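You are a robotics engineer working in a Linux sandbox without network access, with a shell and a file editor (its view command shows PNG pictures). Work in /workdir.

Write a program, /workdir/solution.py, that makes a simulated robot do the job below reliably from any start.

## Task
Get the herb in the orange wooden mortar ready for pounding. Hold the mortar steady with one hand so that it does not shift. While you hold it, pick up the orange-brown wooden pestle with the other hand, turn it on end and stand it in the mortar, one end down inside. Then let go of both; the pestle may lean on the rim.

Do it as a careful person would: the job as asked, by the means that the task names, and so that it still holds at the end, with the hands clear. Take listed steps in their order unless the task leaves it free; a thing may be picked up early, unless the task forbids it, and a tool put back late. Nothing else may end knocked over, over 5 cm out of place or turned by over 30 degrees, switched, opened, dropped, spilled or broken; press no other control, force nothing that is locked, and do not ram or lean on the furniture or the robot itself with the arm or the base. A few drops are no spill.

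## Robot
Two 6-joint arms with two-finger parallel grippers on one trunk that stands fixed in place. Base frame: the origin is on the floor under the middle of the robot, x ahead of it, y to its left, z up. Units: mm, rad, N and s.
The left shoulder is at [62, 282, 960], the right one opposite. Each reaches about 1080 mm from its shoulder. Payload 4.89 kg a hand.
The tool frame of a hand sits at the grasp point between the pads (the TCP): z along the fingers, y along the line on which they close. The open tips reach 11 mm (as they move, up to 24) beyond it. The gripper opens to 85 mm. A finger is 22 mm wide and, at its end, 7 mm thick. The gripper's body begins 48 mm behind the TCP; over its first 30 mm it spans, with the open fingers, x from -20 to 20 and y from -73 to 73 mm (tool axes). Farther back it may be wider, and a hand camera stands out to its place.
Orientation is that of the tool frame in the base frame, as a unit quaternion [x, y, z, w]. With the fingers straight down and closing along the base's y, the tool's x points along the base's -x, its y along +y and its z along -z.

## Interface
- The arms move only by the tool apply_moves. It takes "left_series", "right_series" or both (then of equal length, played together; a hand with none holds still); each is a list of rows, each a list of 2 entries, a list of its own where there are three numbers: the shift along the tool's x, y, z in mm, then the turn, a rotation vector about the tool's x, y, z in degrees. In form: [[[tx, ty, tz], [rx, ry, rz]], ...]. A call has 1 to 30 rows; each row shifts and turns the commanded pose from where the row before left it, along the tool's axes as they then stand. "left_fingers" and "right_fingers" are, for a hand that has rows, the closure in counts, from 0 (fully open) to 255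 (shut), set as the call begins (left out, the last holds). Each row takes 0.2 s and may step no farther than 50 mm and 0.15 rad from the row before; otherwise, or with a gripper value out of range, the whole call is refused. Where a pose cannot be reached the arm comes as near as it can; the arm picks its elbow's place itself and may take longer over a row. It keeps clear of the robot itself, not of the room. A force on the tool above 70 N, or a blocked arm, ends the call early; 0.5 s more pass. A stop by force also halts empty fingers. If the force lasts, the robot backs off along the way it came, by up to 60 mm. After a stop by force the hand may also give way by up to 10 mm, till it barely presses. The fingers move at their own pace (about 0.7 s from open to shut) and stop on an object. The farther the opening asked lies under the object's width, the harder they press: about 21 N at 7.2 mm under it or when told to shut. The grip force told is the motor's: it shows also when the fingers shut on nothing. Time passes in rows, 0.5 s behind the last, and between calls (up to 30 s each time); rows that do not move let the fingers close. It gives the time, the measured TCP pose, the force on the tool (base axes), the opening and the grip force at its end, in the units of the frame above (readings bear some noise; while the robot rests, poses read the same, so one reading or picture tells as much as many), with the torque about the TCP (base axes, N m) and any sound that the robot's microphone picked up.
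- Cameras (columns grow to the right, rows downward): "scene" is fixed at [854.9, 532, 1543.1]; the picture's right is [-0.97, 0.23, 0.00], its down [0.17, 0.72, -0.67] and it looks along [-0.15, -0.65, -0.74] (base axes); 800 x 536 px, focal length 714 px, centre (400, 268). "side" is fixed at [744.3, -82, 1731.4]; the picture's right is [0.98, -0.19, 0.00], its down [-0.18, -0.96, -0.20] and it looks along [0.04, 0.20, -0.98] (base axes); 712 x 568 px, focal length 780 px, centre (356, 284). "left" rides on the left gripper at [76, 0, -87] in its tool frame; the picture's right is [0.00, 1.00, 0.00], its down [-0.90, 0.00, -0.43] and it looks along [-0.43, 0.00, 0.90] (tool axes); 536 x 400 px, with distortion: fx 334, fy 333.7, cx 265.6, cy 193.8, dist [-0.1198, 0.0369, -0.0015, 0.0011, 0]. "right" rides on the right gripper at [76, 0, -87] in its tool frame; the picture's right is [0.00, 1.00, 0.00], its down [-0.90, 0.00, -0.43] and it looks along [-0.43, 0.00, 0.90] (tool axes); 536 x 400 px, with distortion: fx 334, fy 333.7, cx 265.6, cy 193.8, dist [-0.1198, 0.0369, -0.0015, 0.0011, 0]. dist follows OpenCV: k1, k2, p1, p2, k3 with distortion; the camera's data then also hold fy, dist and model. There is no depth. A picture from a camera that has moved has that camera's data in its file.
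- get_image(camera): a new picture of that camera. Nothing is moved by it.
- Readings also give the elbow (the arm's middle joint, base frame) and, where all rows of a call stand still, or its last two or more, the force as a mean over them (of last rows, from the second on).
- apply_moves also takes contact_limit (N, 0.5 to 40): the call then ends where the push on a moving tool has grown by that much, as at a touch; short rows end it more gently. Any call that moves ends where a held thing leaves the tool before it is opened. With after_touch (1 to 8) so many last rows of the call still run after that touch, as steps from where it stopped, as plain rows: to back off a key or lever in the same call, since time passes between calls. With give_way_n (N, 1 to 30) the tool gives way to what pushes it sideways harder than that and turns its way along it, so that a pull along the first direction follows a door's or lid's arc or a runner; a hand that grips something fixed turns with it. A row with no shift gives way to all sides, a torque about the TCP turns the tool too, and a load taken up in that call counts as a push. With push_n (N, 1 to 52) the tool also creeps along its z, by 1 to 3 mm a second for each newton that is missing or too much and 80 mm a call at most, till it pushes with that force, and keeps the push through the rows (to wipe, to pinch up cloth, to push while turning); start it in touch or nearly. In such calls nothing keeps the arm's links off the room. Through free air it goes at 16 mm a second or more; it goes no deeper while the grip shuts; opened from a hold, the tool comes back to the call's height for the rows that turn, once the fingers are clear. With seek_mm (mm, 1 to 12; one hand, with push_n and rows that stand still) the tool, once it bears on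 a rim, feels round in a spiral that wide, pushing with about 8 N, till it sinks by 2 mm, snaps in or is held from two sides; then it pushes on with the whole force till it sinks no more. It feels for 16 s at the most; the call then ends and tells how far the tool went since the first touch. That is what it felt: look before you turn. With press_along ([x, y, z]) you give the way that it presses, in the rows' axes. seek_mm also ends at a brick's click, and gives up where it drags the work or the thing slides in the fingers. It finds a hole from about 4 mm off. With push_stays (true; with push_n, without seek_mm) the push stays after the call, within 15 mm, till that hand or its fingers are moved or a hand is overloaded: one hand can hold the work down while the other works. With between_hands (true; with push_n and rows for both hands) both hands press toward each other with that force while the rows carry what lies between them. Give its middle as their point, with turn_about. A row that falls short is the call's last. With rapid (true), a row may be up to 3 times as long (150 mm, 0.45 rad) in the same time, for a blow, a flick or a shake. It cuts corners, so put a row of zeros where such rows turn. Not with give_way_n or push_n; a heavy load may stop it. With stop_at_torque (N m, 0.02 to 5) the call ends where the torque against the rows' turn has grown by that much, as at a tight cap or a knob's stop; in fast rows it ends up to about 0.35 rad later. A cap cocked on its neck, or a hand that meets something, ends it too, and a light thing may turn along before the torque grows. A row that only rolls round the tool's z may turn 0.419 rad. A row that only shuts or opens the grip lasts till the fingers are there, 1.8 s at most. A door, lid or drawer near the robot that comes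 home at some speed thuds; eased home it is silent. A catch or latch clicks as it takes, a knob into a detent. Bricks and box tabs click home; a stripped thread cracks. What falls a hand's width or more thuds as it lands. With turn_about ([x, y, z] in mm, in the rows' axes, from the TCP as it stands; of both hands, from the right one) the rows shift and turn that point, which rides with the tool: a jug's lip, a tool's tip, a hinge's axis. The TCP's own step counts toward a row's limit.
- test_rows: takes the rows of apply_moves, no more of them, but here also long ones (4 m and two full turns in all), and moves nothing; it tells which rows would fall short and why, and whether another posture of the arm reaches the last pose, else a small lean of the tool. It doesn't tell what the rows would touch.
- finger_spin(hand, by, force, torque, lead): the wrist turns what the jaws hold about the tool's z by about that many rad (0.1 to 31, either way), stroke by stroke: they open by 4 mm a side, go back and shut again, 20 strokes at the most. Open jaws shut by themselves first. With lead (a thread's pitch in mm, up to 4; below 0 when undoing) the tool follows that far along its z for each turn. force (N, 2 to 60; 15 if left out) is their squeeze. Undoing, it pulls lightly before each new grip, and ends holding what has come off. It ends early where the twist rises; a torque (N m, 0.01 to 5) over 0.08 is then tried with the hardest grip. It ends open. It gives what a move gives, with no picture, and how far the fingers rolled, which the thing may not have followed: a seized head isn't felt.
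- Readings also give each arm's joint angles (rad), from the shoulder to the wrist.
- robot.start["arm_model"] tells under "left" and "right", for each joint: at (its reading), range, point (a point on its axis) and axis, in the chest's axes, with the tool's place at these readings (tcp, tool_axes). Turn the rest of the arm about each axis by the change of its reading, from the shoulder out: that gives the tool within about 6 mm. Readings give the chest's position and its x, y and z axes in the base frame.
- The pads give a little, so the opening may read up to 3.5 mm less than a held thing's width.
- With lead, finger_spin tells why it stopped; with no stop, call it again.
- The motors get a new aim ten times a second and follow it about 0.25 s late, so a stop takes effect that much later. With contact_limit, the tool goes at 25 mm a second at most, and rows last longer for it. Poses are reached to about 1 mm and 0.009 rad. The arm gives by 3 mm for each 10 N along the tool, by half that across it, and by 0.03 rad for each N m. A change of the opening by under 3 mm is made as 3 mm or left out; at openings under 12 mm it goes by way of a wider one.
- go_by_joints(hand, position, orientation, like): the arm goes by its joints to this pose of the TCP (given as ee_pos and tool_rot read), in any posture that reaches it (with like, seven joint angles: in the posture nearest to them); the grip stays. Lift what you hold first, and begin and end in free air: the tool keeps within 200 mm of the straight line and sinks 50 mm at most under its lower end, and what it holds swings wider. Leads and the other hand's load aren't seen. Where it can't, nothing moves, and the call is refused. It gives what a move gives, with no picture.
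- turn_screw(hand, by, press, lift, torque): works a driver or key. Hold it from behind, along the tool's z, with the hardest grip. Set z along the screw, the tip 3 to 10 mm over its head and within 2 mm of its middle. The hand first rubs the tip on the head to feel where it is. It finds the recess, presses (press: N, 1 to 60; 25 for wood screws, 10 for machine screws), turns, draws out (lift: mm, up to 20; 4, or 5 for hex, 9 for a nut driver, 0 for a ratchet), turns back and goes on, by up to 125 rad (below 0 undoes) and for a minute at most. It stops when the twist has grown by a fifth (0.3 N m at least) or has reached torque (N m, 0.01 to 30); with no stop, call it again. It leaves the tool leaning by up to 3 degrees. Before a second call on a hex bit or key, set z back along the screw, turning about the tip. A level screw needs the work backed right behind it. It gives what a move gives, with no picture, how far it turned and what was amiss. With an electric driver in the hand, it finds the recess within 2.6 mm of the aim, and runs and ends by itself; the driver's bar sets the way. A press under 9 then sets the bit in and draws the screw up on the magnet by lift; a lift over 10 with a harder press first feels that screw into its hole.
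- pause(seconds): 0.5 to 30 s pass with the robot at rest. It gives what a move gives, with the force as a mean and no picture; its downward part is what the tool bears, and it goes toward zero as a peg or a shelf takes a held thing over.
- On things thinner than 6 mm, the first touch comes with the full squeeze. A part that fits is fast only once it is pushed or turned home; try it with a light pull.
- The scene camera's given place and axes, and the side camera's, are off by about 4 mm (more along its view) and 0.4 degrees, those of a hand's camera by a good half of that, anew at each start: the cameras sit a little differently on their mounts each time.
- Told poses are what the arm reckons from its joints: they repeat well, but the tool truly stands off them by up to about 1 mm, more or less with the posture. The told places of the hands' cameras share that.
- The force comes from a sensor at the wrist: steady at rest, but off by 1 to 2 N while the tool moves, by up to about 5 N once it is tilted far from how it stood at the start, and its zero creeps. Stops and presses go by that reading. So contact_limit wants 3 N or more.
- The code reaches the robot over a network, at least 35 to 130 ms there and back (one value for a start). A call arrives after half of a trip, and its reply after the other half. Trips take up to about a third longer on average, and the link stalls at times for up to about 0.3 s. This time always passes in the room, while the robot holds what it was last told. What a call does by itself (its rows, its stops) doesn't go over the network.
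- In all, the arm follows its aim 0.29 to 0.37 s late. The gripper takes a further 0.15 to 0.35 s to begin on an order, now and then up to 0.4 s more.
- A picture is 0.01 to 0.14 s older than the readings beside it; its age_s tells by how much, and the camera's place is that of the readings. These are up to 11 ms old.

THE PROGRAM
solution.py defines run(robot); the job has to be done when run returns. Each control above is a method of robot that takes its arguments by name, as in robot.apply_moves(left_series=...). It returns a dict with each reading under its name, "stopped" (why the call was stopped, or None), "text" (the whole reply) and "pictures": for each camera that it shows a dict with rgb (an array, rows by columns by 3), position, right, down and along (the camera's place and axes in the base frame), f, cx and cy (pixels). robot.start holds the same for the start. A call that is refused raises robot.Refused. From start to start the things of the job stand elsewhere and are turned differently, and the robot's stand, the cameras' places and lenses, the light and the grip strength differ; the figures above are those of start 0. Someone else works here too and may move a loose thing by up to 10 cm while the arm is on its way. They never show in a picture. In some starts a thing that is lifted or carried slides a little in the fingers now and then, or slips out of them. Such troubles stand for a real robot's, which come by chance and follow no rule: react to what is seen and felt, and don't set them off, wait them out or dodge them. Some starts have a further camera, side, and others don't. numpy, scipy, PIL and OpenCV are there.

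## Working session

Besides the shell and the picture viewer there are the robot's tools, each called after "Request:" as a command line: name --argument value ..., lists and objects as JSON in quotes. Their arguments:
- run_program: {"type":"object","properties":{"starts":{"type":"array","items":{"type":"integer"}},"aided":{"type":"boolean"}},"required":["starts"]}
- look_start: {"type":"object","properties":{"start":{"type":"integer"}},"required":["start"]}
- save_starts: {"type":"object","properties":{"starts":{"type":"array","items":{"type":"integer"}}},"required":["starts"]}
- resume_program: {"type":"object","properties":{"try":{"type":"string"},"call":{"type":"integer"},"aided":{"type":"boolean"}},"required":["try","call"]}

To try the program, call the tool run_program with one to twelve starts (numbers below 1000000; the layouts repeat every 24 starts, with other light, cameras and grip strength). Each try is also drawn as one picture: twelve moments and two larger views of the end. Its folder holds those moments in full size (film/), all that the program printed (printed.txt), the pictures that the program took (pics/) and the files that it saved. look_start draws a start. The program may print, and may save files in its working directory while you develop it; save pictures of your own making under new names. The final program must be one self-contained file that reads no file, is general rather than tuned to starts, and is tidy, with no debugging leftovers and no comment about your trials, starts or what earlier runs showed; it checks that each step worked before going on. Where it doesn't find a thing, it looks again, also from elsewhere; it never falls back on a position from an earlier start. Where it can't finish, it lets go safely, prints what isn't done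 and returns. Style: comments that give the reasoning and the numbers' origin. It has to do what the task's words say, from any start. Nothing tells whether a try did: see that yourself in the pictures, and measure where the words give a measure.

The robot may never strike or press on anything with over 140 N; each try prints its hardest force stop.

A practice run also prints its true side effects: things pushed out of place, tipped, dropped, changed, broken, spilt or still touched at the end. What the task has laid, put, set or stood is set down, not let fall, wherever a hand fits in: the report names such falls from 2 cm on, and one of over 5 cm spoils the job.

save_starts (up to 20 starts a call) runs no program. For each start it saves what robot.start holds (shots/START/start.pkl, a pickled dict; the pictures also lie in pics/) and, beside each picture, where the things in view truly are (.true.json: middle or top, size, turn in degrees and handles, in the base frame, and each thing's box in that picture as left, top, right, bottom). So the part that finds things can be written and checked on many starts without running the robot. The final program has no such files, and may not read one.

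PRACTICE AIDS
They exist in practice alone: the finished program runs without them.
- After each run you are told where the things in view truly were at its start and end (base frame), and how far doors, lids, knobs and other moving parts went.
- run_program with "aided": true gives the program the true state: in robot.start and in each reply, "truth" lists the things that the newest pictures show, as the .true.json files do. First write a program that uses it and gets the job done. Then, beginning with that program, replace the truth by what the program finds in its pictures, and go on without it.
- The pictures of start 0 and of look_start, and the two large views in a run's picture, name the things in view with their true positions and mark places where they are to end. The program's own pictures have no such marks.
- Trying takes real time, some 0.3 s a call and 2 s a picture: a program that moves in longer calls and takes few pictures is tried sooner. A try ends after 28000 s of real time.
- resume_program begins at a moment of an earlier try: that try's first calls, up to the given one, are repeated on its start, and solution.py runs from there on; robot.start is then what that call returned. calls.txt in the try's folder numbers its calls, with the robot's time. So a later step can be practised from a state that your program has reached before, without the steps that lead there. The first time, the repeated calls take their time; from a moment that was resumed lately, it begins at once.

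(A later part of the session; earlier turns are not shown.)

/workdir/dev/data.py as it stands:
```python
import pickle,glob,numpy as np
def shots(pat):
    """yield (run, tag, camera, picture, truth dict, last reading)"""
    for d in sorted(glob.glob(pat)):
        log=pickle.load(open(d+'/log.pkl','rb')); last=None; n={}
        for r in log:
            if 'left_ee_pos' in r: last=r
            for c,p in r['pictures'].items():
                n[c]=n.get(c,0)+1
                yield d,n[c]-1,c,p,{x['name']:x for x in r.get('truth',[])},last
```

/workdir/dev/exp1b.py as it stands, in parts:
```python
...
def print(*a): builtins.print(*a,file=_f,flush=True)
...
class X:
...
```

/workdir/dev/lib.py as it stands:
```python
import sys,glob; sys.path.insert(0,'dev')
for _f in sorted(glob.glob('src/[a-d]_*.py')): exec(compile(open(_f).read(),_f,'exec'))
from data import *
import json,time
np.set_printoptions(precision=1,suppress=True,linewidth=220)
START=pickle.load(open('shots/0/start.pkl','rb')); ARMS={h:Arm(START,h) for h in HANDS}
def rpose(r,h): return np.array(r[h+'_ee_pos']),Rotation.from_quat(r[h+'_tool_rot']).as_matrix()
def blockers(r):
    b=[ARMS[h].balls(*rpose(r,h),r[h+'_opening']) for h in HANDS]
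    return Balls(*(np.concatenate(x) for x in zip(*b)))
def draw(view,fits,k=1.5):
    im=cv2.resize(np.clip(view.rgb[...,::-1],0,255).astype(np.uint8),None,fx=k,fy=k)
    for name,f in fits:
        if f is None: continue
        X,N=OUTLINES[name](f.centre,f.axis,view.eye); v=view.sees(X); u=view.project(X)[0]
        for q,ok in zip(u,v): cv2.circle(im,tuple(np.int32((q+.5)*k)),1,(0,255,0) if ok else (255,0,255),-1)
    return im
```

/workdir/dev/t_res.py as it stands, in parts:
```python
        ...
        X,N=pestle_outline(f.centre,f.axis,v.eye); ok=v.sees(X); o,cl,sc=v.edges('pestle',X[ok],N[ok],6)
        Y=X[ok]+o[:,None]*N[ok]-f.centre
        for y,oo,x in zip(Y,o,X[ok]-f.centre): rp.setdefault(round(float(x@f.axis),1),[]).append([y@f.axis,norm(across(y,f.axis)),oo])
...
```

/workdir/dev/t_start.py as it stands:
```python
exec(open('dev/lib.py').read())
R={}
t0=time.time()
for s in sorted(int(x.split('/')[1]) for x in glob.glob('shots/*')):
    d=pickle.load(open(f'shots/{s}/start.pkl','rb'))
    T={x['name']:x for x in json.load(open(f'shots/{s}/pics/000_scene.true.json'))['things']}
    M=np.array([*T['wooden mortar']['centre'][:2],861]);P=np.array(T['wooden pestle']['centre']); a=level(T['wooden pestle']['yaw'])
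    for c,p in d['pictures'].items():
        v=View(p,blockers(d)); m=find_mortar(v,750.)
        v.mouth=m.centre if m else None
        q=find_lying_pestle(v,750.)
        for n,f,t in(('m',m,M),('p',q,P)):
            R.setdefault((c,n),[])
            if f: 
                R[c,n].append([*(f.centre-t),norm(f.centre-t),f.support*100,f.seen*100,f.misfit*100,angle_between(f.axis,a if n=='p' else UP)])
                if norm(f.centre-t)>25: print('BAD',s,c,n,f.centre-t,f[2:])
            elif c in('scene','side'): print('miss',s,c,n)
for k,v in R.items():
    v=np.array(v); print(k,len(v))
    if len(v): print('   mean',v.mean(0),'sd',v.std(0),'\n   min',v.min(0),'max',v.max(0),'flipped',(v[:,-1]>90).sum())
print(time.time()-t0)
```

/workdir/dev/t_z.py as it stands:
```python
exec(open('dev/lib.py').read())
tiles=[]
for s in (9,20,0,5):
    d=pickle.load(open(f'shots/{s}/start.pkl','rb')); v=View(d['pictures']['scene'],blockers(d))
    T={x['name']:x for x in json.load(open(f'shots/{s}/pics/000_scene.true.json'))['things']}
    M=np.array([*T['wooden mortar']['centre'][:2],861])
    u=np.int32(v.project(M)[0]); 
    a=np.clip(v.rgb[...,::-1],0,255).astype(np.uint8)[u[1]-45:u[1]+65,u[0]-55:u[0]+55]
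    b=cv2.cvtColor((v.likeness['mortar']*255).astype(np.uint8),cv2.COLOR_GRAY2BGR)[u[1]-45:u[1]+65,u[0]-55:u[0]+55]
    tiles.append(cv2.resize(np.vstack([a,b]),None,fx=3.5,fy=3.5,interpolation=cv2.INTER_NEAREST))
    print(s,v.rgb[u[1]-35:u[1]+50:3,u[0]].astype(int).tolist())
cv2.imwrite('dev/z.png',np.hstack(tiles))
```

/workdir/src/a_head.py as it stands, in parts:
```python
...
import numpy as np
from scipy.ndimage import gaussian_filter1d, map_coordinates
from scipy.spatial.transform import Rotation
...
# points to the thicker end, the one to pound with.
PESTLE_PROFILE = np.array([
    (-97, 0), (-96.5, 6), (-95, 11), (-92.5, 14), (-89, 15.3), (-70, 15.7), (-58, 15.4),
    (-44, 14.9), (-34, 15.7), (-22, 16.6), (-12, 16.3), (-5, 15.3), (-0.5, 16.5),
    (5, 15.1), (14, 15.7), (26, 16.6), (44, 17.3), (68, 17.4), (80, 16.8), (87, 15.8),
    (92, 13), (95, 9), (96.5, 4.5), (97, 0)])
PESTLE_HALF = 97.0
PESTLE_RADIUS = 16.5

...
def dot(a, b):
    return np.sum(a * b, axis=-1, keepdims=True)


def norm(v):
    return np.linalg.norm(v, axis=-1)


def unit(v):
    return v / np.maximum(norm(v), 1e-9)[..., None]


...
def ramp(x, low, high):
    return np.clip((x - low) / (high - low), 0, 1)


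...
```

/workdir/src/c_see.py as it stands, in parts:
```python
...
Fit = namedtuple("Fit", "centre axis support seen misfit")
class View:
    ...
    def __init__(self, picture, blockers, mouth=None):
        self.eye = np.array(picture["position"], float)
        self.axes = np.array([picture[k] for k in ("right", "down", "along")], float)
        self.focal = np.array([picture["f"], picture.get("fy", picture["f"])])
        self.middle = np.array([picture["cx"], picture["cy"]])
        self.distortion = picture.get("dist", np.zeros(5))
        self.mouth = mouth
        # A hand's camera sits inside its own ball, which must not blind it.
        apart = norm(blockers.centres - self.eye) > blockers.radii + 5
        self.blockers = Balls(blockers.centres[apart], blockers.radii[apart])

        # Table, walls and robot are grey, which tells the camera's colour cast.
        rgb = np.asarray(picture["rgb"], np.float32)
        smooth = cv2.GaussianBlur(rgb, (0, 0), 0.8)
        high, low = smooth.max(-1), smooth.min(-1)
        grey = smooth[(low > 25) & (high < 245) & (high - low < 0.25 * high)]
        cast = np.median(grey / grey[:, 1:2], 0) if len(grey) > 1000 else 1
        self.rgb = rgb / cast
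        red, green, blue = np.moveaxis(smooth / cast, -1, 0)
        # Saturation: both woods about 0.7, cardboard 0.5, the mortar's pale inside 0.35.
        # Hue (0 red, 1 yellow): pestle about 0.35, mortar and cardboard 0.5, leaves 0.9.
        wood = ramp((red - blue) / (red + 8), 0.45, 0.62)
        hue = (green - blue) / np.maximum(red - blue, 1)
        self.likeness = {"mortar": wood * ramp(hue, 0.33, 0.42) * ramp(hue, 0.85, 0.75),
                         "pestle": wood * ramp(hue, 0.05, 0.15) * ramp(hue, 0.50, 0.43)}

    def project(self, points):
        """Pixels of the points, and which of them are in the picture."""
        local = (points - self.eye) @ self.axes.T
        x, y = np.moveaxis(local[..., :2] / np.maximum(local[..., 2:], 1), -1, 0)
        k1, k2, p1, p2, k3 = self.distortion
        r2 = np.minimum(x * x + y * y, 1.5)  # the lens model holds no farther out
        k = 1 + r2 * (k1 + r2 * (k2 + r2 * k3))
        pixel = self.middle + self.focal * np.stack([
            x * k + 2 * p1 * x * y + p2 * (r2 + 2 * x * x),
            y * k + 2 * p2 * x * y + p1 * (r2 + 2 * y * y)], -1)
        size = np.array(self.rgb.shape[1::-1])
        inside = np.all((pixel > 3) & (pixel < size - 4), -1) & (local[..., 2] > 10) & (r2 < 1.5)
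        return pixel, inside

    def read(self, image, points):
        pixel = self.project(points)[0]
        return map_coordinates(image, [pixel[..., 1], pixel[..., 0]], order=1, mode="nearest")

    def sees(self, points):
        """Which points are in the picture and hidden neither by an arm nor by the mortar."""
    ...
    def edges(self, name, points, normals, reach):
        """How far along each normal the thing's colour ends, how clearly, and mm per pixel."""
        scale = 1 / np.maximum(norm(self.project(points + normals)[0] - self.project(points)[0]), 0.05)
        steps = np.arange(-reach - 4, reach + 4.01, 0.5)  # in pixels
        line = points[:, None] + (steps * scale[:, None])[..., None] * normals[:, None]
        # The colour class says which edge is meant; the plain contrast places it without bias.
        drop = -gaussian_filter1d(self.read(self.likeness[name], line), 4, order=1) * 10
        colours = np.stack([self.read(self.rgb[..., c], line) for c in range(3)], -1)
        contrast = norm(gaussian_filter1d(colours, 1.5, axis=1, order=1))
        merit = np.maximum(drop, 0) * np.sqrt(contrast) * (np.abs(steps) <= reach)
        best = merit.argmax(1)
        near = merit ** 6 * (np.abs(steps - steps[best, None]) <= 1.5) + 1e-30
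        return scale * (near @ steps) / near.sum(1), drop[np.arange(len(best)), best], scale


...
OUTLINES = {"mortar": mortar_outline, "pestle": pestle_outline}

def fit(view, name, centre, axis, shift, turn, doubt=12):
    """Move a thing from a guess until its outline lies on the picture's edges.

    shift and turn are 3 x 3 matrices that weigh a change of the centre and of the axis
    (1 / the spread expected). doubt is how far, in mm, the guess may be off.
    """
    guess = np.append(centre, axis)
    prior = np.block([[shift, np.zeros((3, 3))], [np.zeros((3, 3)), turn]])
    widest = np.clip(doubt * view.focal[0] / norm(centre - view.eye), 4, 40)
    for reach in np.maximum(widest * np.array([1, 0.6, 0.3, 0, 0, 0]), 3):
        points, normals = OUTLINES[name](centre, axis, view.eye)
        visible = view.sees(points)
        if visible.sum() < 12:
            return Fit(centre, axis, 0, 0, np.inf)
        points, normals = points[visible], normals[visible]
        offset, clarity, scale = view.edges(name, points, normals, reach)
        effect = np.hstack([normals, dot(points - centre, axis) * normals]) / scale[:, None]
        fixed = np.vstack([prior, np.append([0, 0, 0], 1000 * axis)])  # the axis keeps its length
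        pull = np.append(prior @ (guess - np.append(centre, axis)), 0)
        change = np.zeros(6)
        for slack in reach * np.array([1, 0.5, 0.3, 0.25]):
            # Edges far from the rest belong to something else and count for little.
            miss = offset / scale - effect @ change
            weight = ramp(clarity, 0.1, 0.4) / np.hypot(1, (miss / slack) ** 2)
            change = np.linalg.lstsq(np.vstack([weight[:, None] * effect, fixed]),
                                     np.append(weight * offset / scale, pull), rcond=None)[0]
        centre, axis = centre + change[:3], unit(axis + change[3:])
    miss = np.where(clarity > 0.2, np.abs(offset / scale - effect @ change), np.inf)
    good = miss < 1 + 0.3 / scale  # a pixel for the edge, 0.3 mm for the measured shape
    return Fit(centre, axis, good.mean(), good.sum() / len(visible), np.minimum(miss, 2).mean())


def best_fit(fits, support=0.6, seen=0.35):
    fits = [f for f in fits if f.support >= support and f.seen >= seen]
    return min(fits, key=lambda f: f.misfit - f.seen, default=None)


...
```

View /workdir/dev/z.png

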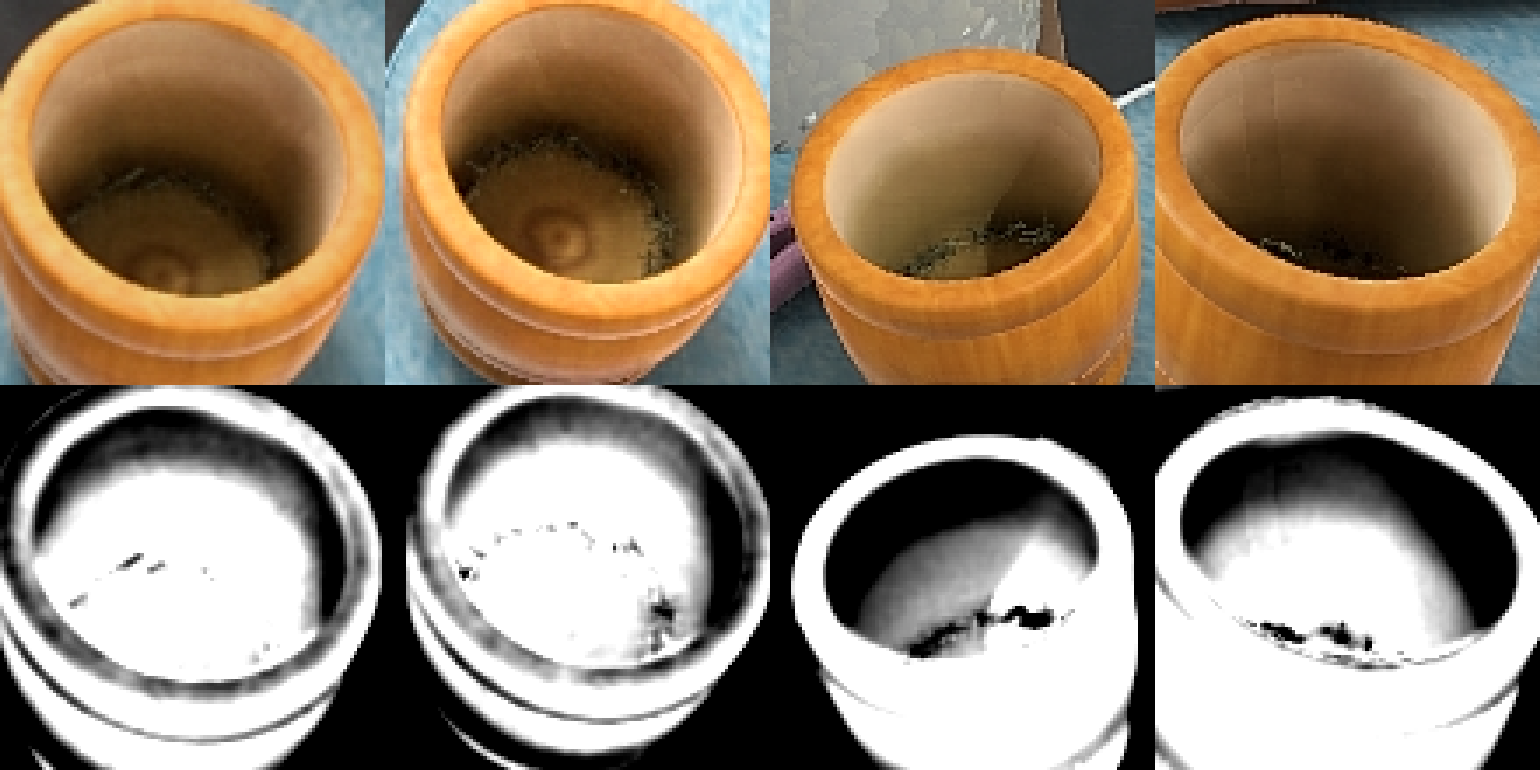

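```bash
cd /workdir && python - <<'EOF'
import re
s=open('src/c_see.py').read()
old=s[s.index("        # Saturation: both woods"):s.index("    def project")]
new='''        # Saturation: both woods about 0.7, cardboard 0.5, the mortar's pale inside 0.35.
        # Hue (0 red, 1 yellow): pestle about 0.35, mortar and cardboard 0.5, leaves 0.9.
        chroma = np.maximum(red - blue, 1)
        saturation, hue = chroma / (red + 8), (green - blue) / chroma
        # Deep in the mortar the saturation is high again, but the rim has twice the chroma.
        vivid = ramp(chroma / cv2.blur(cv2.dilate(chroma, np.ones((21, 21))), (21, 21)), 0.45, 0.75)
        self.likeness = {
            "mortar": ramp(saturation, 0.4, 0.55) * ramp(hue, 0.33, 0.42) * ramp(hue, 0.85, 0.75) * vivid,
            "pestle": ramp(saturation, 0.45, 0.62) * ramp(hue, 0.05, 0.15) * ramp(hue, 0.50, 0.43)}

'''
s=s.replace(old,new); open('src/c_see.py','w').write(s)
s=open('src/a_head.py').read()
old=s[s.index("PESTLE_PROFILE = "):s.index("PESTLE_RADIUS = ")]
new='''PESTLE_PROFILE = np.array([
    (-98, 0), (-97.3, 6.5), (-96, 10.5), (-92.5, 14.6), (-89, 15.6), (-70, 15.8), (-58, 15.5),
    (-44, 15.0), (-34, 15.8), (-22, 16.7), (-12, 16.4), (-5, 15.4), (-0.5, 16.6),
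    (5, 15.2), (14, 15.8), (26, 16.7), (44, 17.4), (68, 17.5), (80, 17.0), (87, 16.5),
    (91, 15.5), (94.5, 13), (97, 9), (98, 0)])
PESTLE_HALF = 98.0
'''
s=s.replace(old,new); open('src/a_head.py','w').write(s)
EOF
python dev/t_z.py >/dev/null; python dev/t_start.py; cp dev/z.png dev/z1.png; python dev/t_res.py
```

```text
BAD 0 left p [ 25.3  -2.7 -14.7] (np.float64(0.9080459770114943), np.float64(0.6171875), np.float64(0.6420309565992427))
BAD 4 left p [37.1  2.7 -0.5] (np.float64(0.6805555555555556), np.float64(0.3769230769230769), np.float64(0.8904034674559236))
BAD 8 left p [26.5 -6.2 -8.5] (np.float64(0.75), np.float64(0.5390625), np.float64(0.7106708876717404))
BAD 10 left p [ 20.3  -8.9 -13.4] (np.float64(1.0), np.float64(1.0), np.float64(0.502938365338267))
BAD 13 left p [ 27.3  -9.6 -17.3] (np.float64(0.9292035398230089), np.float64(0.8203125), np.float64(0.5346170424697484))
BAD 17 left p [ 21.8  -5.8 -15.3] (np.float64(0.926829268292683), np.float64(0.890625), np.float64(0.5853889896720263))
BAD 18 left p [ 36.3  -2.9 -15. ] (np.float64(0.8476190476190476), np.float64(0.6953125), np.float64(0.6911614449619585))
BAD 27 scene p [ -7.2 -22.  -14.5] (np.float64(0.9925373134328358), np.float64(0.9925373134328358), np.float64(0.41026608407011306))
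BAD 28 left p [ 20.3  -6.  -16.7] (np.float64(0.9444444444444444), np.float64(0.9296875), np.float64(0.5076478144526295))
BAD 31 left p [ 22.1  -5.6 -15.1] (np.float64(0.7966101694915254), np.float64(0.734375), np.float64(0.86792981369612))
BAD 32 left p [ 23.6  -8.2 -12.3] (np.float64(1.0), np.float64(0.8046875), np.float64(0.38824422070946496))
('scene', 'm') 40
   mean [-0.2 -3.5  7.4 12.  98.7 98.7 27.1  0. ] sd [4.7 6.8 5.3 4.4 2.7 2.7 8.  0. ] 
   min [-17.6 -15.3  -5.6   3.7  89.5  89.5  15.2   0. ] max [  7.5  10.8  21.2  22.  100.  100.   49.6   0. ] flipped 0
('scene', 'p') 40
   mean [-1.   4.5 -8.1 13.  98.8 97.9 33.8  1.5] sd [6.  7.7 2.5 4.5 2.8 4.5 8.9 1.3] 
   min [-19.1 -22.  -14.5   6.1  83.7  79.4  14.7   0.1] max [ 10.3  17.2  -1.4  27.3 100.  100.   62.4   5.7] flipped 0
('right', 'm') 10
   mean [-4.6 -3.2  1.2  6.8 94.2 61.8 35.7  0. ] sd [ 3.   1.7  4.1  3.9  7.1 23.8 12.8  0. ] 
   min [-10.7  -6.1  -2.6   1.5  75.5  35.1  24.    0. ] max [  0.1  -1.1  11.9  16.8 100.  100.   70.8   0. ] flipped 0
('right', 'p') 4
   mean [ 2.5  2.7 -4.7  9.7 83.3 49.4 69.3 46.2] sd [ 7.1  2.3  4.8  4.5  4.3  9.1  5.3 75.8] 
   min [ -5.6  -1.2 -10.2   4.8  78.6  35.2  61.    0.2] max [ 10.9   4.6   1.   15.6  90.   60.2  75.6 177.5] flipped 1
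('left', 'm') 1
   mean [ -6.2   6.9   3.2   9.8 100.   44.   12.6   0. ] sd [0. 0. 0. 0. 0. 0. 0. 0.] 
   min [ -6.2   6.9   3.2   9.8 100.   44.   12.6   0. ] max [ -6.2   6.9   3.2   9.8 100.   44.   12.6   0. ] flipped 0
('left', 'p') 28
   mean [ 17.   -4.3 -11.   21.7  88.8  76.1  61.7  21. ] sd [ 9.   3.2  5.3  8.9 12.2 22.3 16.3 54.6] 
   min [ -2.4 -10.9 -17.3   3.4  61.5  36.2  38.7   0.2] max [ 37.1   2.7   1.6  39.4 100.  100.   96.4 179.2] flipped 3
('side', 'm') 40
   mean [-0.3  0.7  7.8  9.  99.6 99.6 26.8  0. ] sd [3.1 2.7 3.5 3.1 1.  1.  5.8 0. ] 
   min [-6.2 -6.6  0.   3.1 95.  95.  18.6  0. ] max [  7.8   6.5  14.8  15.5 100.  100.   44.2   0. ] flipped 0
('side', 'p') 40
   mean [ 0.7 -0.2 -8.3  9.3 99.9 99.5 36.9  0.9] sd [3.  2.9 1.4 1.4 0.3 1.7 6.8 0.7] 
   min [ -4.8  -5.3 -12.1   6.5  98.6  91.5  22.    0. ] max [  7.5   7.2  -5.6  13.6 100.  100.   52.6   2.5] flipped 0
33.530874729156494
('m', 0) mean [-2.5 -1.5  1.   0.  99.  99. ] sd [2.4 1.4 1.3 0.  1.  1. ]
('m', 1) mean [-1.7 -1.9 -0.6  0.  94.6 94.6] sd [2.1 1.4 1.4 0.  3.  3. ]
('p', 0) mean [-1.1  0.4 -0.2  0.3 99.3 99.3] sd [1.2 1.4 3.9 0.3 1.2 1.2]
('p', 1) mean [-0.1  0.6 -0.2  0.3 99.2 94.8] sd [1.5 1.3 4.  0.3 1.2 0.7]
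[[-97.  -96.1 -94.2 -92.1 -89.3 -86.3 -83.3 -80.3 -77.3 -74.3 -71.3 -68.3 -65.3 -62.3 -59.3 -56.3 -53.3 -50.3 -47.3 -44.3 -41.3 -38.3 -35.3 -32.3 -29.3 -26.3 -23.3 -20.4 -17.4 -14.4 -11.4  -8.4  -5.4  -2.5   0.4   3.3
    6.2   9.2  12.2  15.2  18.2  21.2  24.2  27.2  30.2  33.2  36.2  39.2  42.2  45.2  48.2  51.2  54.2  57.2  60.2  63.2  66.2  69.2  72.2  75.2  78.2  81.2  84.1  87.1  90.   92.6  94.9]
 [-97.1 -96.1 -94.6 -92.2 -89.3 -86.3 -83.3 -80.3 -77.3 -74.3 -71.3 -68.3 -65.3 -62.3 -59.3 -56.3 -53.3 -50.3 -47.3 -44.3 -41.3 -38.3 -35.3 -32.3 -29.3 -26.3 -23.3 -20.4 -17.4 -14.4 -11.4  -8.4  -5.4  -2.5   0.4   3.3
    6.2   9.2  12.2  15.2  18.2  21.2  24.2  27.2  30.2  33.2  36.2  39.2  42.2  45.2  48.2  51.2  54.2  57.2  60.2  63.2  66.2  69.2  72.2  75.2  78.2  81.2  84.1  87.1  90.1  93.   95.7]
 [  7.4  10.3  12.9  14.7  15.6  15.6  15.5  15.7  15.7  15.7  15.8  15.7  15.7  15.6  15.5  15.4  15.3  15.2  14.8  15.   15.   15.3  15.5  15.8  16.1  16.3  16.5  16.6  16.5  16.5  16.3  15.9  15.4  16.   16.5  15.6
   15.4  15.4  15.6  15.8  16.   16.2  16.4  16.6  16.7  16.9  17.   17.2  17.3  17.4  17.4  17.4  17.4  17.5  17.5  17.6  17.6  17.5  17.4  17.2  17.   16.8  16.7  16.4  16.   14.8  13.1]
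 [  0.1   0.1   0.5   0.1   0.1  -0.   -0.2   0.   -0.   -0.   -0.   -0.   -0.   -0.   -0.   -0.   -0.1  -0.1  -0.3  -0.   -0.3  -0.1  -0.1  -0.1  -0.   -0.1  -0.1  -0.1  -0.   -0.   -0.   -0.   -0.1  -0.    0.2   0.
    0.1  -0.1  -0.1  -0.1  -0.1  -0.1  -0.2  -0.2  -0.1  -0.1  -0.1  -0.   -0.   -0.   -0.   -0.    0.    0.    0.1   0.1   0.1   0.    0.1   0.   -0.   -0.1  -0.   -0.1   0.3   0.6   1.1]]
0 False [-0.1  0.1  0.  -0.3 -0.5 -0.4 -0.2 -0.1 -0.2 -0.4 -0.4 -0.3]
0 True [ 0.3  0.6  0.7 -0.  -0.3  nan  nan  nan  nan -0.3 -0.2  0.2]
1 False [ 0.8  0.9  0.6  0.3  0.2 -0.2  0.   0.3  0.2 -0.4 -0.3  0.1]
1 True [-0.  -0.1 -0.1  0.1  0.4 -0.1  nan  nan  nan  nan -0.1 -0. ]
Fit(centre=array([894.6, -77.7, 870. ]), axis=array([ 0., -0.,  1.]), support=np.float64(0.9733333333333334), seen=np.float64(0.9733333333333334), misfit=np.float64(0.2963961228226279))
```

View /workdir/dev/z.png

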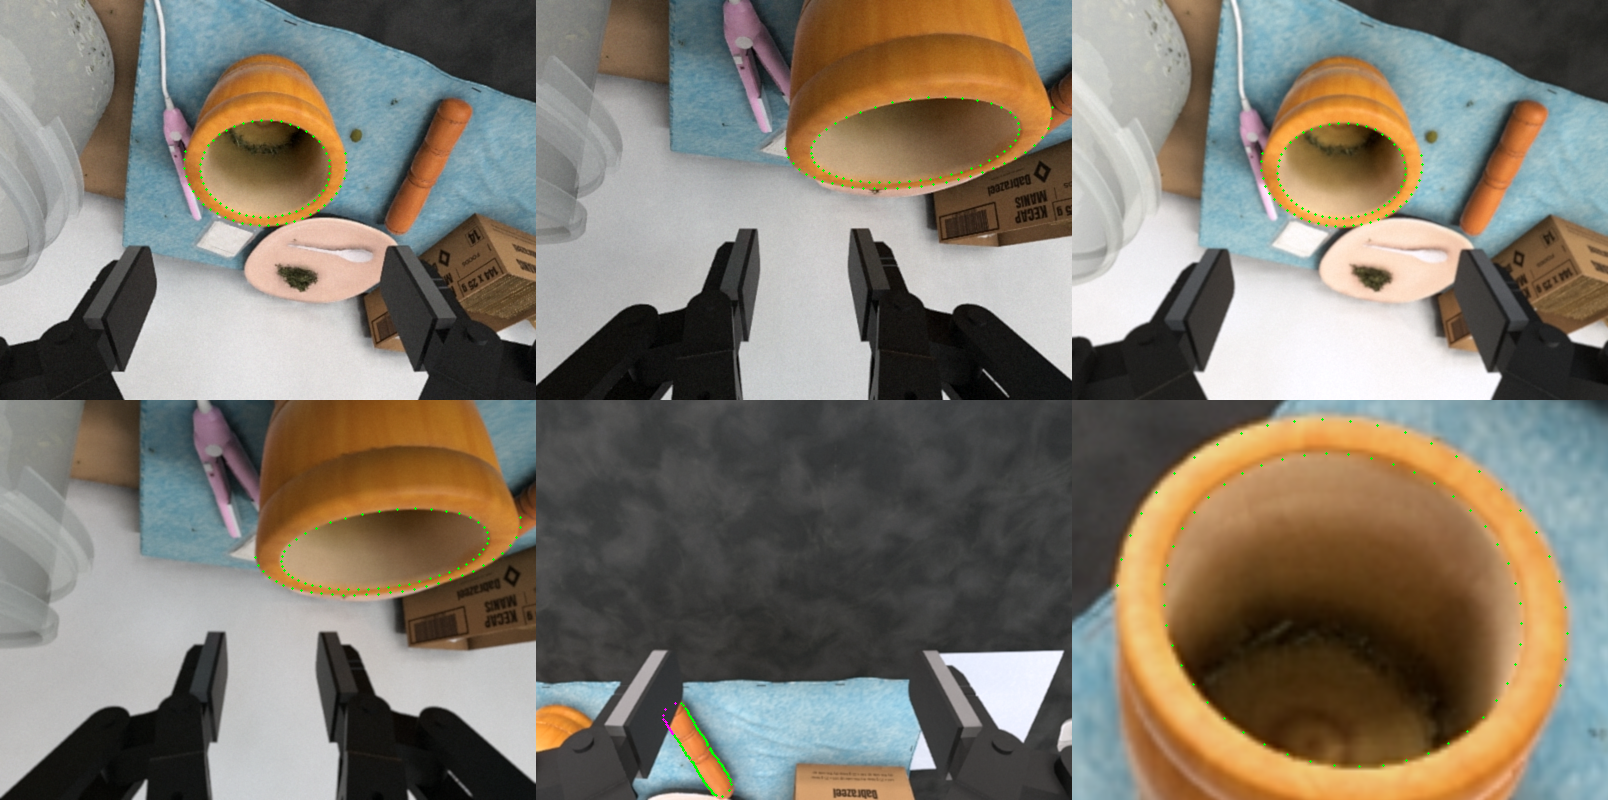

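```bash
cd /workdir && python - <<'EOF'
s=open('src/c_see.py').read()
old=s[s.index("def fit(view"):s.index("def best_fit")]
new='''def fit(view, name, centre, axis, shift, turn, doubt=12):
    """Move a thing from a guess until its outline lies on the picture's edges.

    shift and turn are 3 x 3 matrices that weigh a change of the centre and of the axis,
    against a miss of one pixel at one point. doubt is how far the guess may be off.
    """
    # A seventh unknown is the fraction of a pixel by which blur widens the whole outline.
    guess = np.concatenate([centre, axis, [0]])
    now, prior = guess.copy(), block_diag(shift, turn, 1)
    widest = np.clip(doubt * view.focal[0] / norm(centre - view.eye), 4, 40)
    for reach in np.maximum(widest * np.array([1, 0.6, 0.3, 0.15, 0, 0, 0]), 3):
        points, normals = OUTLINES[name](centre, axis, view.eye)
        visible = view.sees(points)
        if visible.sum() < 12:
            return Fit(centre, axis, 0, 0, np.inf)
        points, normals = points[visible], normals[visible]
        offset, clarity, scale = view.edges(name, points, normals, reach)
        offset = offset - now[6]
        effect = np.column_stack([normals, dot(points - centre, axis) * normals, scale]) / scale[:, None]
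        fixed = np.vstack([prior, np.pad(1000 * axis, (3, 1))])  # the axis keeps its length
        pull = np.append(prior @ (guess - now), 0)
        change = np.zeros(7)
        for slack in reach * np.array([1, 0.5, 0.3, 0.25]):
            # Edges far from the rest belong to something else and count for little.
            weight = ramp(clarity, 0.1, 0.4) / np.hypot(1, ((offset - effect @ change) / slack) ** 2)
            change = np.linalg.lstsq(np.vstack([weight[:, None] * effect, fixed]),
                                     np.append(weight * offset, pull), rcond=None)[0]
        now += change
        now[3:6] = unit(now[3:6])
        centre, axis = now[:3].copy(), now[3:6].copy()
    miss = np.where(clarity > 0.2, np.abs(offset - effect @ change), np.inf)
    good = miss < 1 + 0.3 / scale  # a pixel for the edge, 0.3 mm for the measured shape
    return Fit(centre, axis, good.mean(), good.sum() / len(visible), np.minimum(miss, 2).mean())


'''
s=s.replace(old,new)
s=s.replace("return scale * (near @ steps) / near.sum(1), drop","return near @ steps / near.sum(1), drop")
s=s.replace('"""How far along each normal the thing\'s colour ends, how clearly, and mm per pixel."""','"""How many pixels along each normal the thing\'s colour ends, how clearly, and mm per pixel."""')
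open('src/c_see.py','w').write(s)
s=open('src/a_head.py').read()
s=s.replace("from scipy.ndimage","from scipy.linalg import block_diag\nfrom scipy.ndimage")
s=s.replace("(91, 15.5), (94.5, 13), (97, 9), (98, 0)])","(91, 15.7), (94.5, 14), (97, 11), (98, 7), (98.3, 0)])")
open('src/a_head.py','w').write(s)
s=open('dev/t_res.py').read()
s=s.replace("Y=X[ok]+o[:,None]","o=o*sc; Y=X[ok]+o[:,None]")
open('dev/t_res.py','w').write(s)
EOF
python dev/t_start.py | grep -v "^BAD.*left"; python dev/t_res.py | head -4
cat > dev/t_hand.py <<'EOF'
exec(open('dev/lib.py').read())
tiles=[]
for d,i,c,p,T,last in shots('runs/006_start0'):
    print(i,c,list(T.get('wooden pestle',{}).items())[:9] if i==6 else '')
    if c=='left' and i>=2: tiles.append(p['rgb'][...,::-1])
tiles=tiles[:12]
while len(tiles)<12: tiles.append(tiles[0]*0)
cv2.imwrite('dev/z.png',cv2.resize(np.vstack([np.hstack(tiles[i:i+4]) for i in(0,4,8)]),None,fx=.75,fy=.75))
EOF
python dev/t_hand.py; cat runs/006_start0/out.txt | cut -c1-200
```

```text
BAD 2 right p [  46.8 -237.3   -0.4] (np.float64(0.6632653061224489), np.float64(0.5158730158730159), np.float64(0.7668702632783433))
BAD 19 right p [  59.9 -223.1   -0.3] (np.float64(0.6145833333333334), np.float64(0.46825396825396826), np.float64(0.9995309947470664))
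BAD 32 right p [  46.6 -246.3   -0.4] (np.float64(0.65), np.float64(0.5158730158730159), np.float64(0.8543049039570554))
('scene', 'm') 40
   mean [-0.2 -3.4  6.9 11.6 98.8 98.8 25.7  0. ] sd [4.7 6.5 5.3 4.2 2.5 2.5 7.5 0. ] 
   min [-17.7 -14.6  -6.8   3.6  88.2  88.2  14.9   0. ] max [  7.3  10.4  19.3  20.8 100.  100.   48.5   0. ] flipped 0
('scene', 'p') 40
   mean [-1.1  1.  -1.9  7.7 99.2 98.2 16.4  2.2] sd [5.7 5.9 1.7 4.  1.4 3.6 3.7 1.3] 
   min [-18.8  -9.3  -5.9   2.4  93.4  82.9   9.2   0.2] max [  9.8  14.3   0.8  19.  100.  100.   26.9   4.9] flipped 0
('right', 'm') 9
   mean [-4.9 -3.6  1.7  7.5 93.9 64.8 33.5  0. ] sd [ 3.8  1.8  4.2  4.3  7.4 23.2 12.3  0. ] 
   min [-11.3  -7.2  -3.6   2.1  75.5  35.1  23.4   0. ] max [  1.5  -1.2  11.7  17.1 100.  100.   65.2   0. ] flipped 0
('right', 'p') 8
   mean [ 17.3 -90.1   0.1  93.9  84.3  52.7  55.9  21.6] sd [ 26.5 112.8   0.6 114.2  15.9  13.5  27.4  51.7] 
   min [  -6.2 -246.3   -0.8    4.7   61.5   35.2   16.9    0.2] max [ 59.9   3.4   1.  250.7 100.   78.9 100.  158.2] flipped 1
('left', 'm') 1
   mean [ -7.5   8.1   4.3  11.9 100.   44.    9.2   0. ] sd [0. 0. 0. 0. 0. 0. 0. 0.] 
   min [ -7.5   8.1   4.3  11.9 100.   44.    9.2   0. ] max [ -7.5   8.1   4.3  11.9 100.   44.    9.2   0. ] flipped 0
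('left', 'p') 31
   mean [ 0.9 -0.7  0.5  4.2 96.2 77.8 27.7  1. ] sd [ 3.7  2.5  0.8  2.2  7.2 22.4 15.   0.8] 
   min [-6.6 -5.6 -1.1  0.9 69.6 37.1 13.5  0.1] max [  8.    4.    2.5   8.5 100.  100.   76.5   3.7] flipped 0
('side', 'm') 40
   mean [-0.2  0.5  7.2  8.4 99.7 99.7 18.2  0. ] sd [3.  2.6 3.1 2.7 0.8 0.8 4.4 0. ] 
   min [-5.7 -6.4  1.   3.3 95.8 95.8 11.3  0. ] max [  7.7   6.   13.6  14.1 100.  100.   30.9   0. ] flipped 0
('side', 'p') 40
   mean [ 0.1 -0.6 -1.6  4.  99.8 99.5 13.7  1.2] sd [3.  2.5 0.8 1.5 0.3 1.7 1.5 0.6] 
   min [-5.7 -5.3 -3.2  0.7 99.2 90.8 10.5  0.2] max [  7.6   5.2  -0.1   8.  100.  100.   17.    2.5] flipped 0
41.66187644004822
('m', 0) mean [-2.2 -1.5  0.8  0.  98.7 98.7] sd [2.5 1.5 1.3 0.  1.  1. ]
('m', 1) mean [-1.8 -2.  -0.6  0.  93.8 93.8] sd [2.2 1.4 1.4 0.  3.1 3.1]
('p', 0) mean [ -0.9   0.4   1.3  -0.3 100.  100. ] sd [1.3 1.4 3.  0.2 0.  0. ]
('p', 1) mean [-0.4  0.5 -0.   0.2 99.5 95. ] sd [1.3 1.3 3.  0.2 0.8 0.8]
0 right 
1 right 
2 right 
3 right 
0 scene 
0 left 
1 left 
2 left 
3 left 
4 left 
5 left 
6 left [('name', 'wooden pestle'), ('centre', [897.0, -28.0, 993.0]), ('size', [194.0, 35.0, 35.0]), ('yaw', -90.0), ('tilt', 97), ('foot_top_z', [894.0, 1093.0])]
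7 left 
8 left 
9 left 
10 left 
11 left 
4 right 
12 left 
1 scene 
look right 2.5 err [0.1 0.4 0.2] [ 0.   0.  -0.2]  F [0.3, 0.1, 0.3] [-0.9, 0.5, -0.3] open 85.2 0.1 []
    right [([896.0, -74.0, 805.0], -90.0, 0, [750.0, 861.0]), ([913.0, 127.0, 766.0], 16.0, 9, [746.0, 787.0])]
pre right 4.3 err [0.3 0.1 0.3] [ 0.1 -0.2  0.3]  F [0.4, 0.2, 0.4] [-0.7, 1.4, -0.2] open 36.0 0.1 []
    right [([896.0, -74.0, 805.0], -90.0, 0, [750.0, 861.0]), ([913.0, 127.0, 766.0], 16.0, 9, [746.0, 787.0])]
over right 5.5 err [-0.1 -0.1  0. ] [-0.3  0.4 -0. ]  F [0.5, 0.2, 0.1] [-1.0, 1.2, 0.2] open 35.6 0.0 []
down right 8.2 err [-0.3 -0.3  0.3] [ 0.1 -0.2 -0. ]  F [0.3, 0.3, 0.1] [-1.3, 0.7, 0.2] open 35.6 0.0 []
    right [([896.0, -74.0, 805.0], -90.0, 0, [750.0, 861.0]), ([913.0, 127.0, 766.0], 16.0, 9, [746.0, 787.0])]
pinch right 9.8 err [-0.1  0.1  0.1] [ 0.1 -0.1  0. ]  F [0.5, 0.1, 0.2] [-1.0, 1.5, 0.7] open 17.1 20.5 []
    right [([895.0, -76.0, 805.0], -89.0, 0, [750.0, 861.0]), ([913.0, 127.0, 766.0], 16.0, 9, [746.0, 787.0])]
    scene [([895.0, -76.0, 805.0], -89.0, 0, [750.0, 861.0]), ([913.0, 127.0, 766.0], 16.0, 9, [746.0, 787.0])]
look left 16.4 err [ 0.1 -0.1  0.8] [ 0.2 -0.1  0.1]  F [0.6, 0.6, 1.4] [-1.2, 1.4, 0.8] open 58.3 0.1 []
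    left [([895.0, -76.0, 805.0], -89.0, 0, [750.0, 861.0]), ([913.0, 127.0, 766.0], 16.0, 9, [746.0, 787.0])]
pre left 17.9 err [-0.5 -0.6 -0.6] [-0.2 -0.1  0.1]  F [0.5, 0.4, 1.5] [-1.5, 1.0, 1.3] open 58.3 0.0 []
    left [([895.0, -76.0, 805.0], -89.0, 0, [750.0, 861.0]), ([913.0, 127.0, 766.0], 16.0, 9, [746.0, 787.0])]
down left 20.3 err [-0.   0.7  0.3] [ 0. -0.  0.]  F [0.9, 0.4, 1.8] [-1.0, 0.9, 0.6] open 58.3 0.0 []
touch left 23.2 err [ 0.2 -0.1  5.8] [ 0.1 -0.   0.1] stopped in row 12 (left hand): the force on the tool changed by as much as was asked; the commanded pose now l F [1.1, 1.0, 2.3] [-0.4, 1.4, 0.7] 
(array([874.7, 115.9, 770.8]), array([[ 0.73567291,  0.27705294,  0.61808336],
       [ 0.21056792, -0.96085185,  0.1800691 ],
       [ 0.64377521, -0.00232343, -0.76521114]]))
back left 24.2 err [-0.1 -0.4 -0.3] [ 0. -0.  0.]  F [0.6, 0.3, 1.1] [-1.4, 1.1, 0.6] open 58.3 0.0 []
    left [([895.0, -76.0, 805.0], -89.0, 0, [750.0, 861.0]), ([913.0, 127.0, 766.0], 16.0, 9, [746.0, 787.0])]
grip left 25.8 err [0.1 0.  0.4] [ 0.   0.  -0.1]  F [0.6, 0.6, 0.5] [-1.1, 1.1, 0.9] open 32.5 20.5 []
    left [([895.0, -76.0, 805.0], -89.0, 0, [750.0, 861.0]), ([913.0, 127.0, 766.0], 16.0, 9, [746.0, 787.0])]
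lift left 27.4 err [ 0.1  0.5 -1.1] [ 0.1  0.1 -0.1]  F [0.3, -0.1, 0.1] [-0.8, 1.2, 0.7] open 32.5 20.8 []
    left [([895.0, -76.0, 805.0], -89.0, 0, [750.0, 861.0]), ([913.0, 128.0, 815.0], 16.0, 9, [795.0, 836.0])]
raise left 29.4 err [1.  0.6 0.3] [ 0.1  0.1 -0.1]  F [0.7, 0.4, -0.8] [-1.4, 0.7, 1.1] open 32.5 20.5 []
turn left 35.3 err [1.  0.4 0.4] [-0.4 -0.  -0.1]  F [-0.2, 0.8, -2.5] [-1.3, 0.3, 1.2] open 32.5 21.2 []
    left [([895.0, -76.0, 805.0], -89.0, 0, [750.0, 861.0]), ([886.0, 103.0, 994.0], -91.0, 98, [894.0, 1093.0])]
carry left 36.9 err [0.1 0.7 0.1] [ 0.1 -0.1 -0.1]  F [-0.2, 1.1, -2.3] [-0.3, 1.1, 0.8] open 32.5 20.4 []
    left [([895.0, -76.0, 805.0], -89.0, 0, [750.0, 861.0]), ([897.0, -28.0, 993.0], -90.0, 97, [894.0, 1093.0])]
insert left 42.1 err [0.  0.4 0.5] [ 0.2 -0.1  0.5]  F [-0.1, 0.5, -2.3] [-1.2, 0.2, 0.1] open 32.5 21.0 []
    left [([895.0, -76.0, 805.0], -89.0, 0, [750.0, 861.0]), ([897.0, -48.0, 889.0], -91.0, 97, [789.0, 988.0])]
floor left 45.7 err [ 0.3  2.7 14.5] [-0.1 -0.   0. ] stopped in row 15 (left hand): the force on the tool changed by as much as was asked; the commanded pose now l F [0.7, 0.8, -0.6] [-0.8, 0.4, 0.2]
    left [([895.0, -76.0, 805.0], -89.0, 0, [750.0, 861.0]), ([898.0, -52.0, 873.0], -91.0, 97, [773.0, 972.0])]
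ease left 46.8 err [ 0.3  0.1 -0.5] [-0.   0.1  0.1]  F [-0.2, 0.3, -1.6] [-1.1, 0.6, 0.2] open 32.5 20.4 []
lean left 50.0 err [ 0.7 -1.1 -0.2] [0.  0.2 0. ]  F [0.0, 0.5, -2.8] [-1.0, 0.9, 0.5] open 32.5 20.7 []
    left [([895.0, -76.0, 805.0], -89.0, 0, [750.0, 861.0]), ([898.0, -42.0, 871.0], -91.0, 102, [772.0, 971.0])]
open left 51.8 err [-1.   0.3  0.2] [0. 0. 0.]  F [0.0, 0.4, -0.8] [-1.1, 0.5, 0.2] open 38.1 0.1 []
open left 53.1 err [0.  0.  0.1] [0. 0. 0.]  F [0.2, 0.1, -1.2] [-0.8, 0.7, 0.0] open 53.9 0.0 []
    left [([895.0, -76.0, 805.0], -89.0, 0, [750.0, 861.0]), ([897.0, -41.0, 871.0], -90.0, 103, [771.0, 970.0])]
away left 55.1 err [0.5 0.3 0.2] [-0.  -0.1  0. ]  F [0.4, 0.2, -1.8] [-0.7, 0.5, 0.6] open 53.9 0.1 []
    left [([895.0, -76.0, 805.0], -89.0, 0, [750.0, 861.0]), ([897.0, -41.0, 871.0], -90.0, 103, [771.0, 970.0])]
open right 56.5 err [ 0.  -0.1  0. ] [0. 0. 0.]  F [-0.2, 0.2, -1.9] [-1.0, 0.6, 0.3] open 33.5 0.0 []
up right 58.3 err [ 0.  -0.   0.1] [-0.3 -0.1 -0.1]  F [0.0, 0.8, -2.1] [-0.6, 0.8, -1.0] open 33.5 0.1 []
away right 59.8 err [-0.7 -0.1 -0.6] [ 0.2  0.1 -0. ]  F [-0.1, 0.6, -1.6] [-0.3, 1.2, -0.9] open 33.5 0.1 []
    right [([895.0, -76.0, 805.0], -89.0, 0, [750.0, 861.0]), ([897.0, -41.0, 871.0], -90.0, 103, [771.0, 970.0])]
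    left [([895.0, -76.0, 805.0], -89.0, 0, [750.0, 861.0]), ([897.0, -41.0, 871.0], -90.0, 103, [771.0, 970.0])]
    scene [([895.0, -76.0, 805.0], -89.0, 0, [750.0, 861.0]), ([897.0, -41.0, 871.0], -90.0, 103, [771.0, 970.0])]
```

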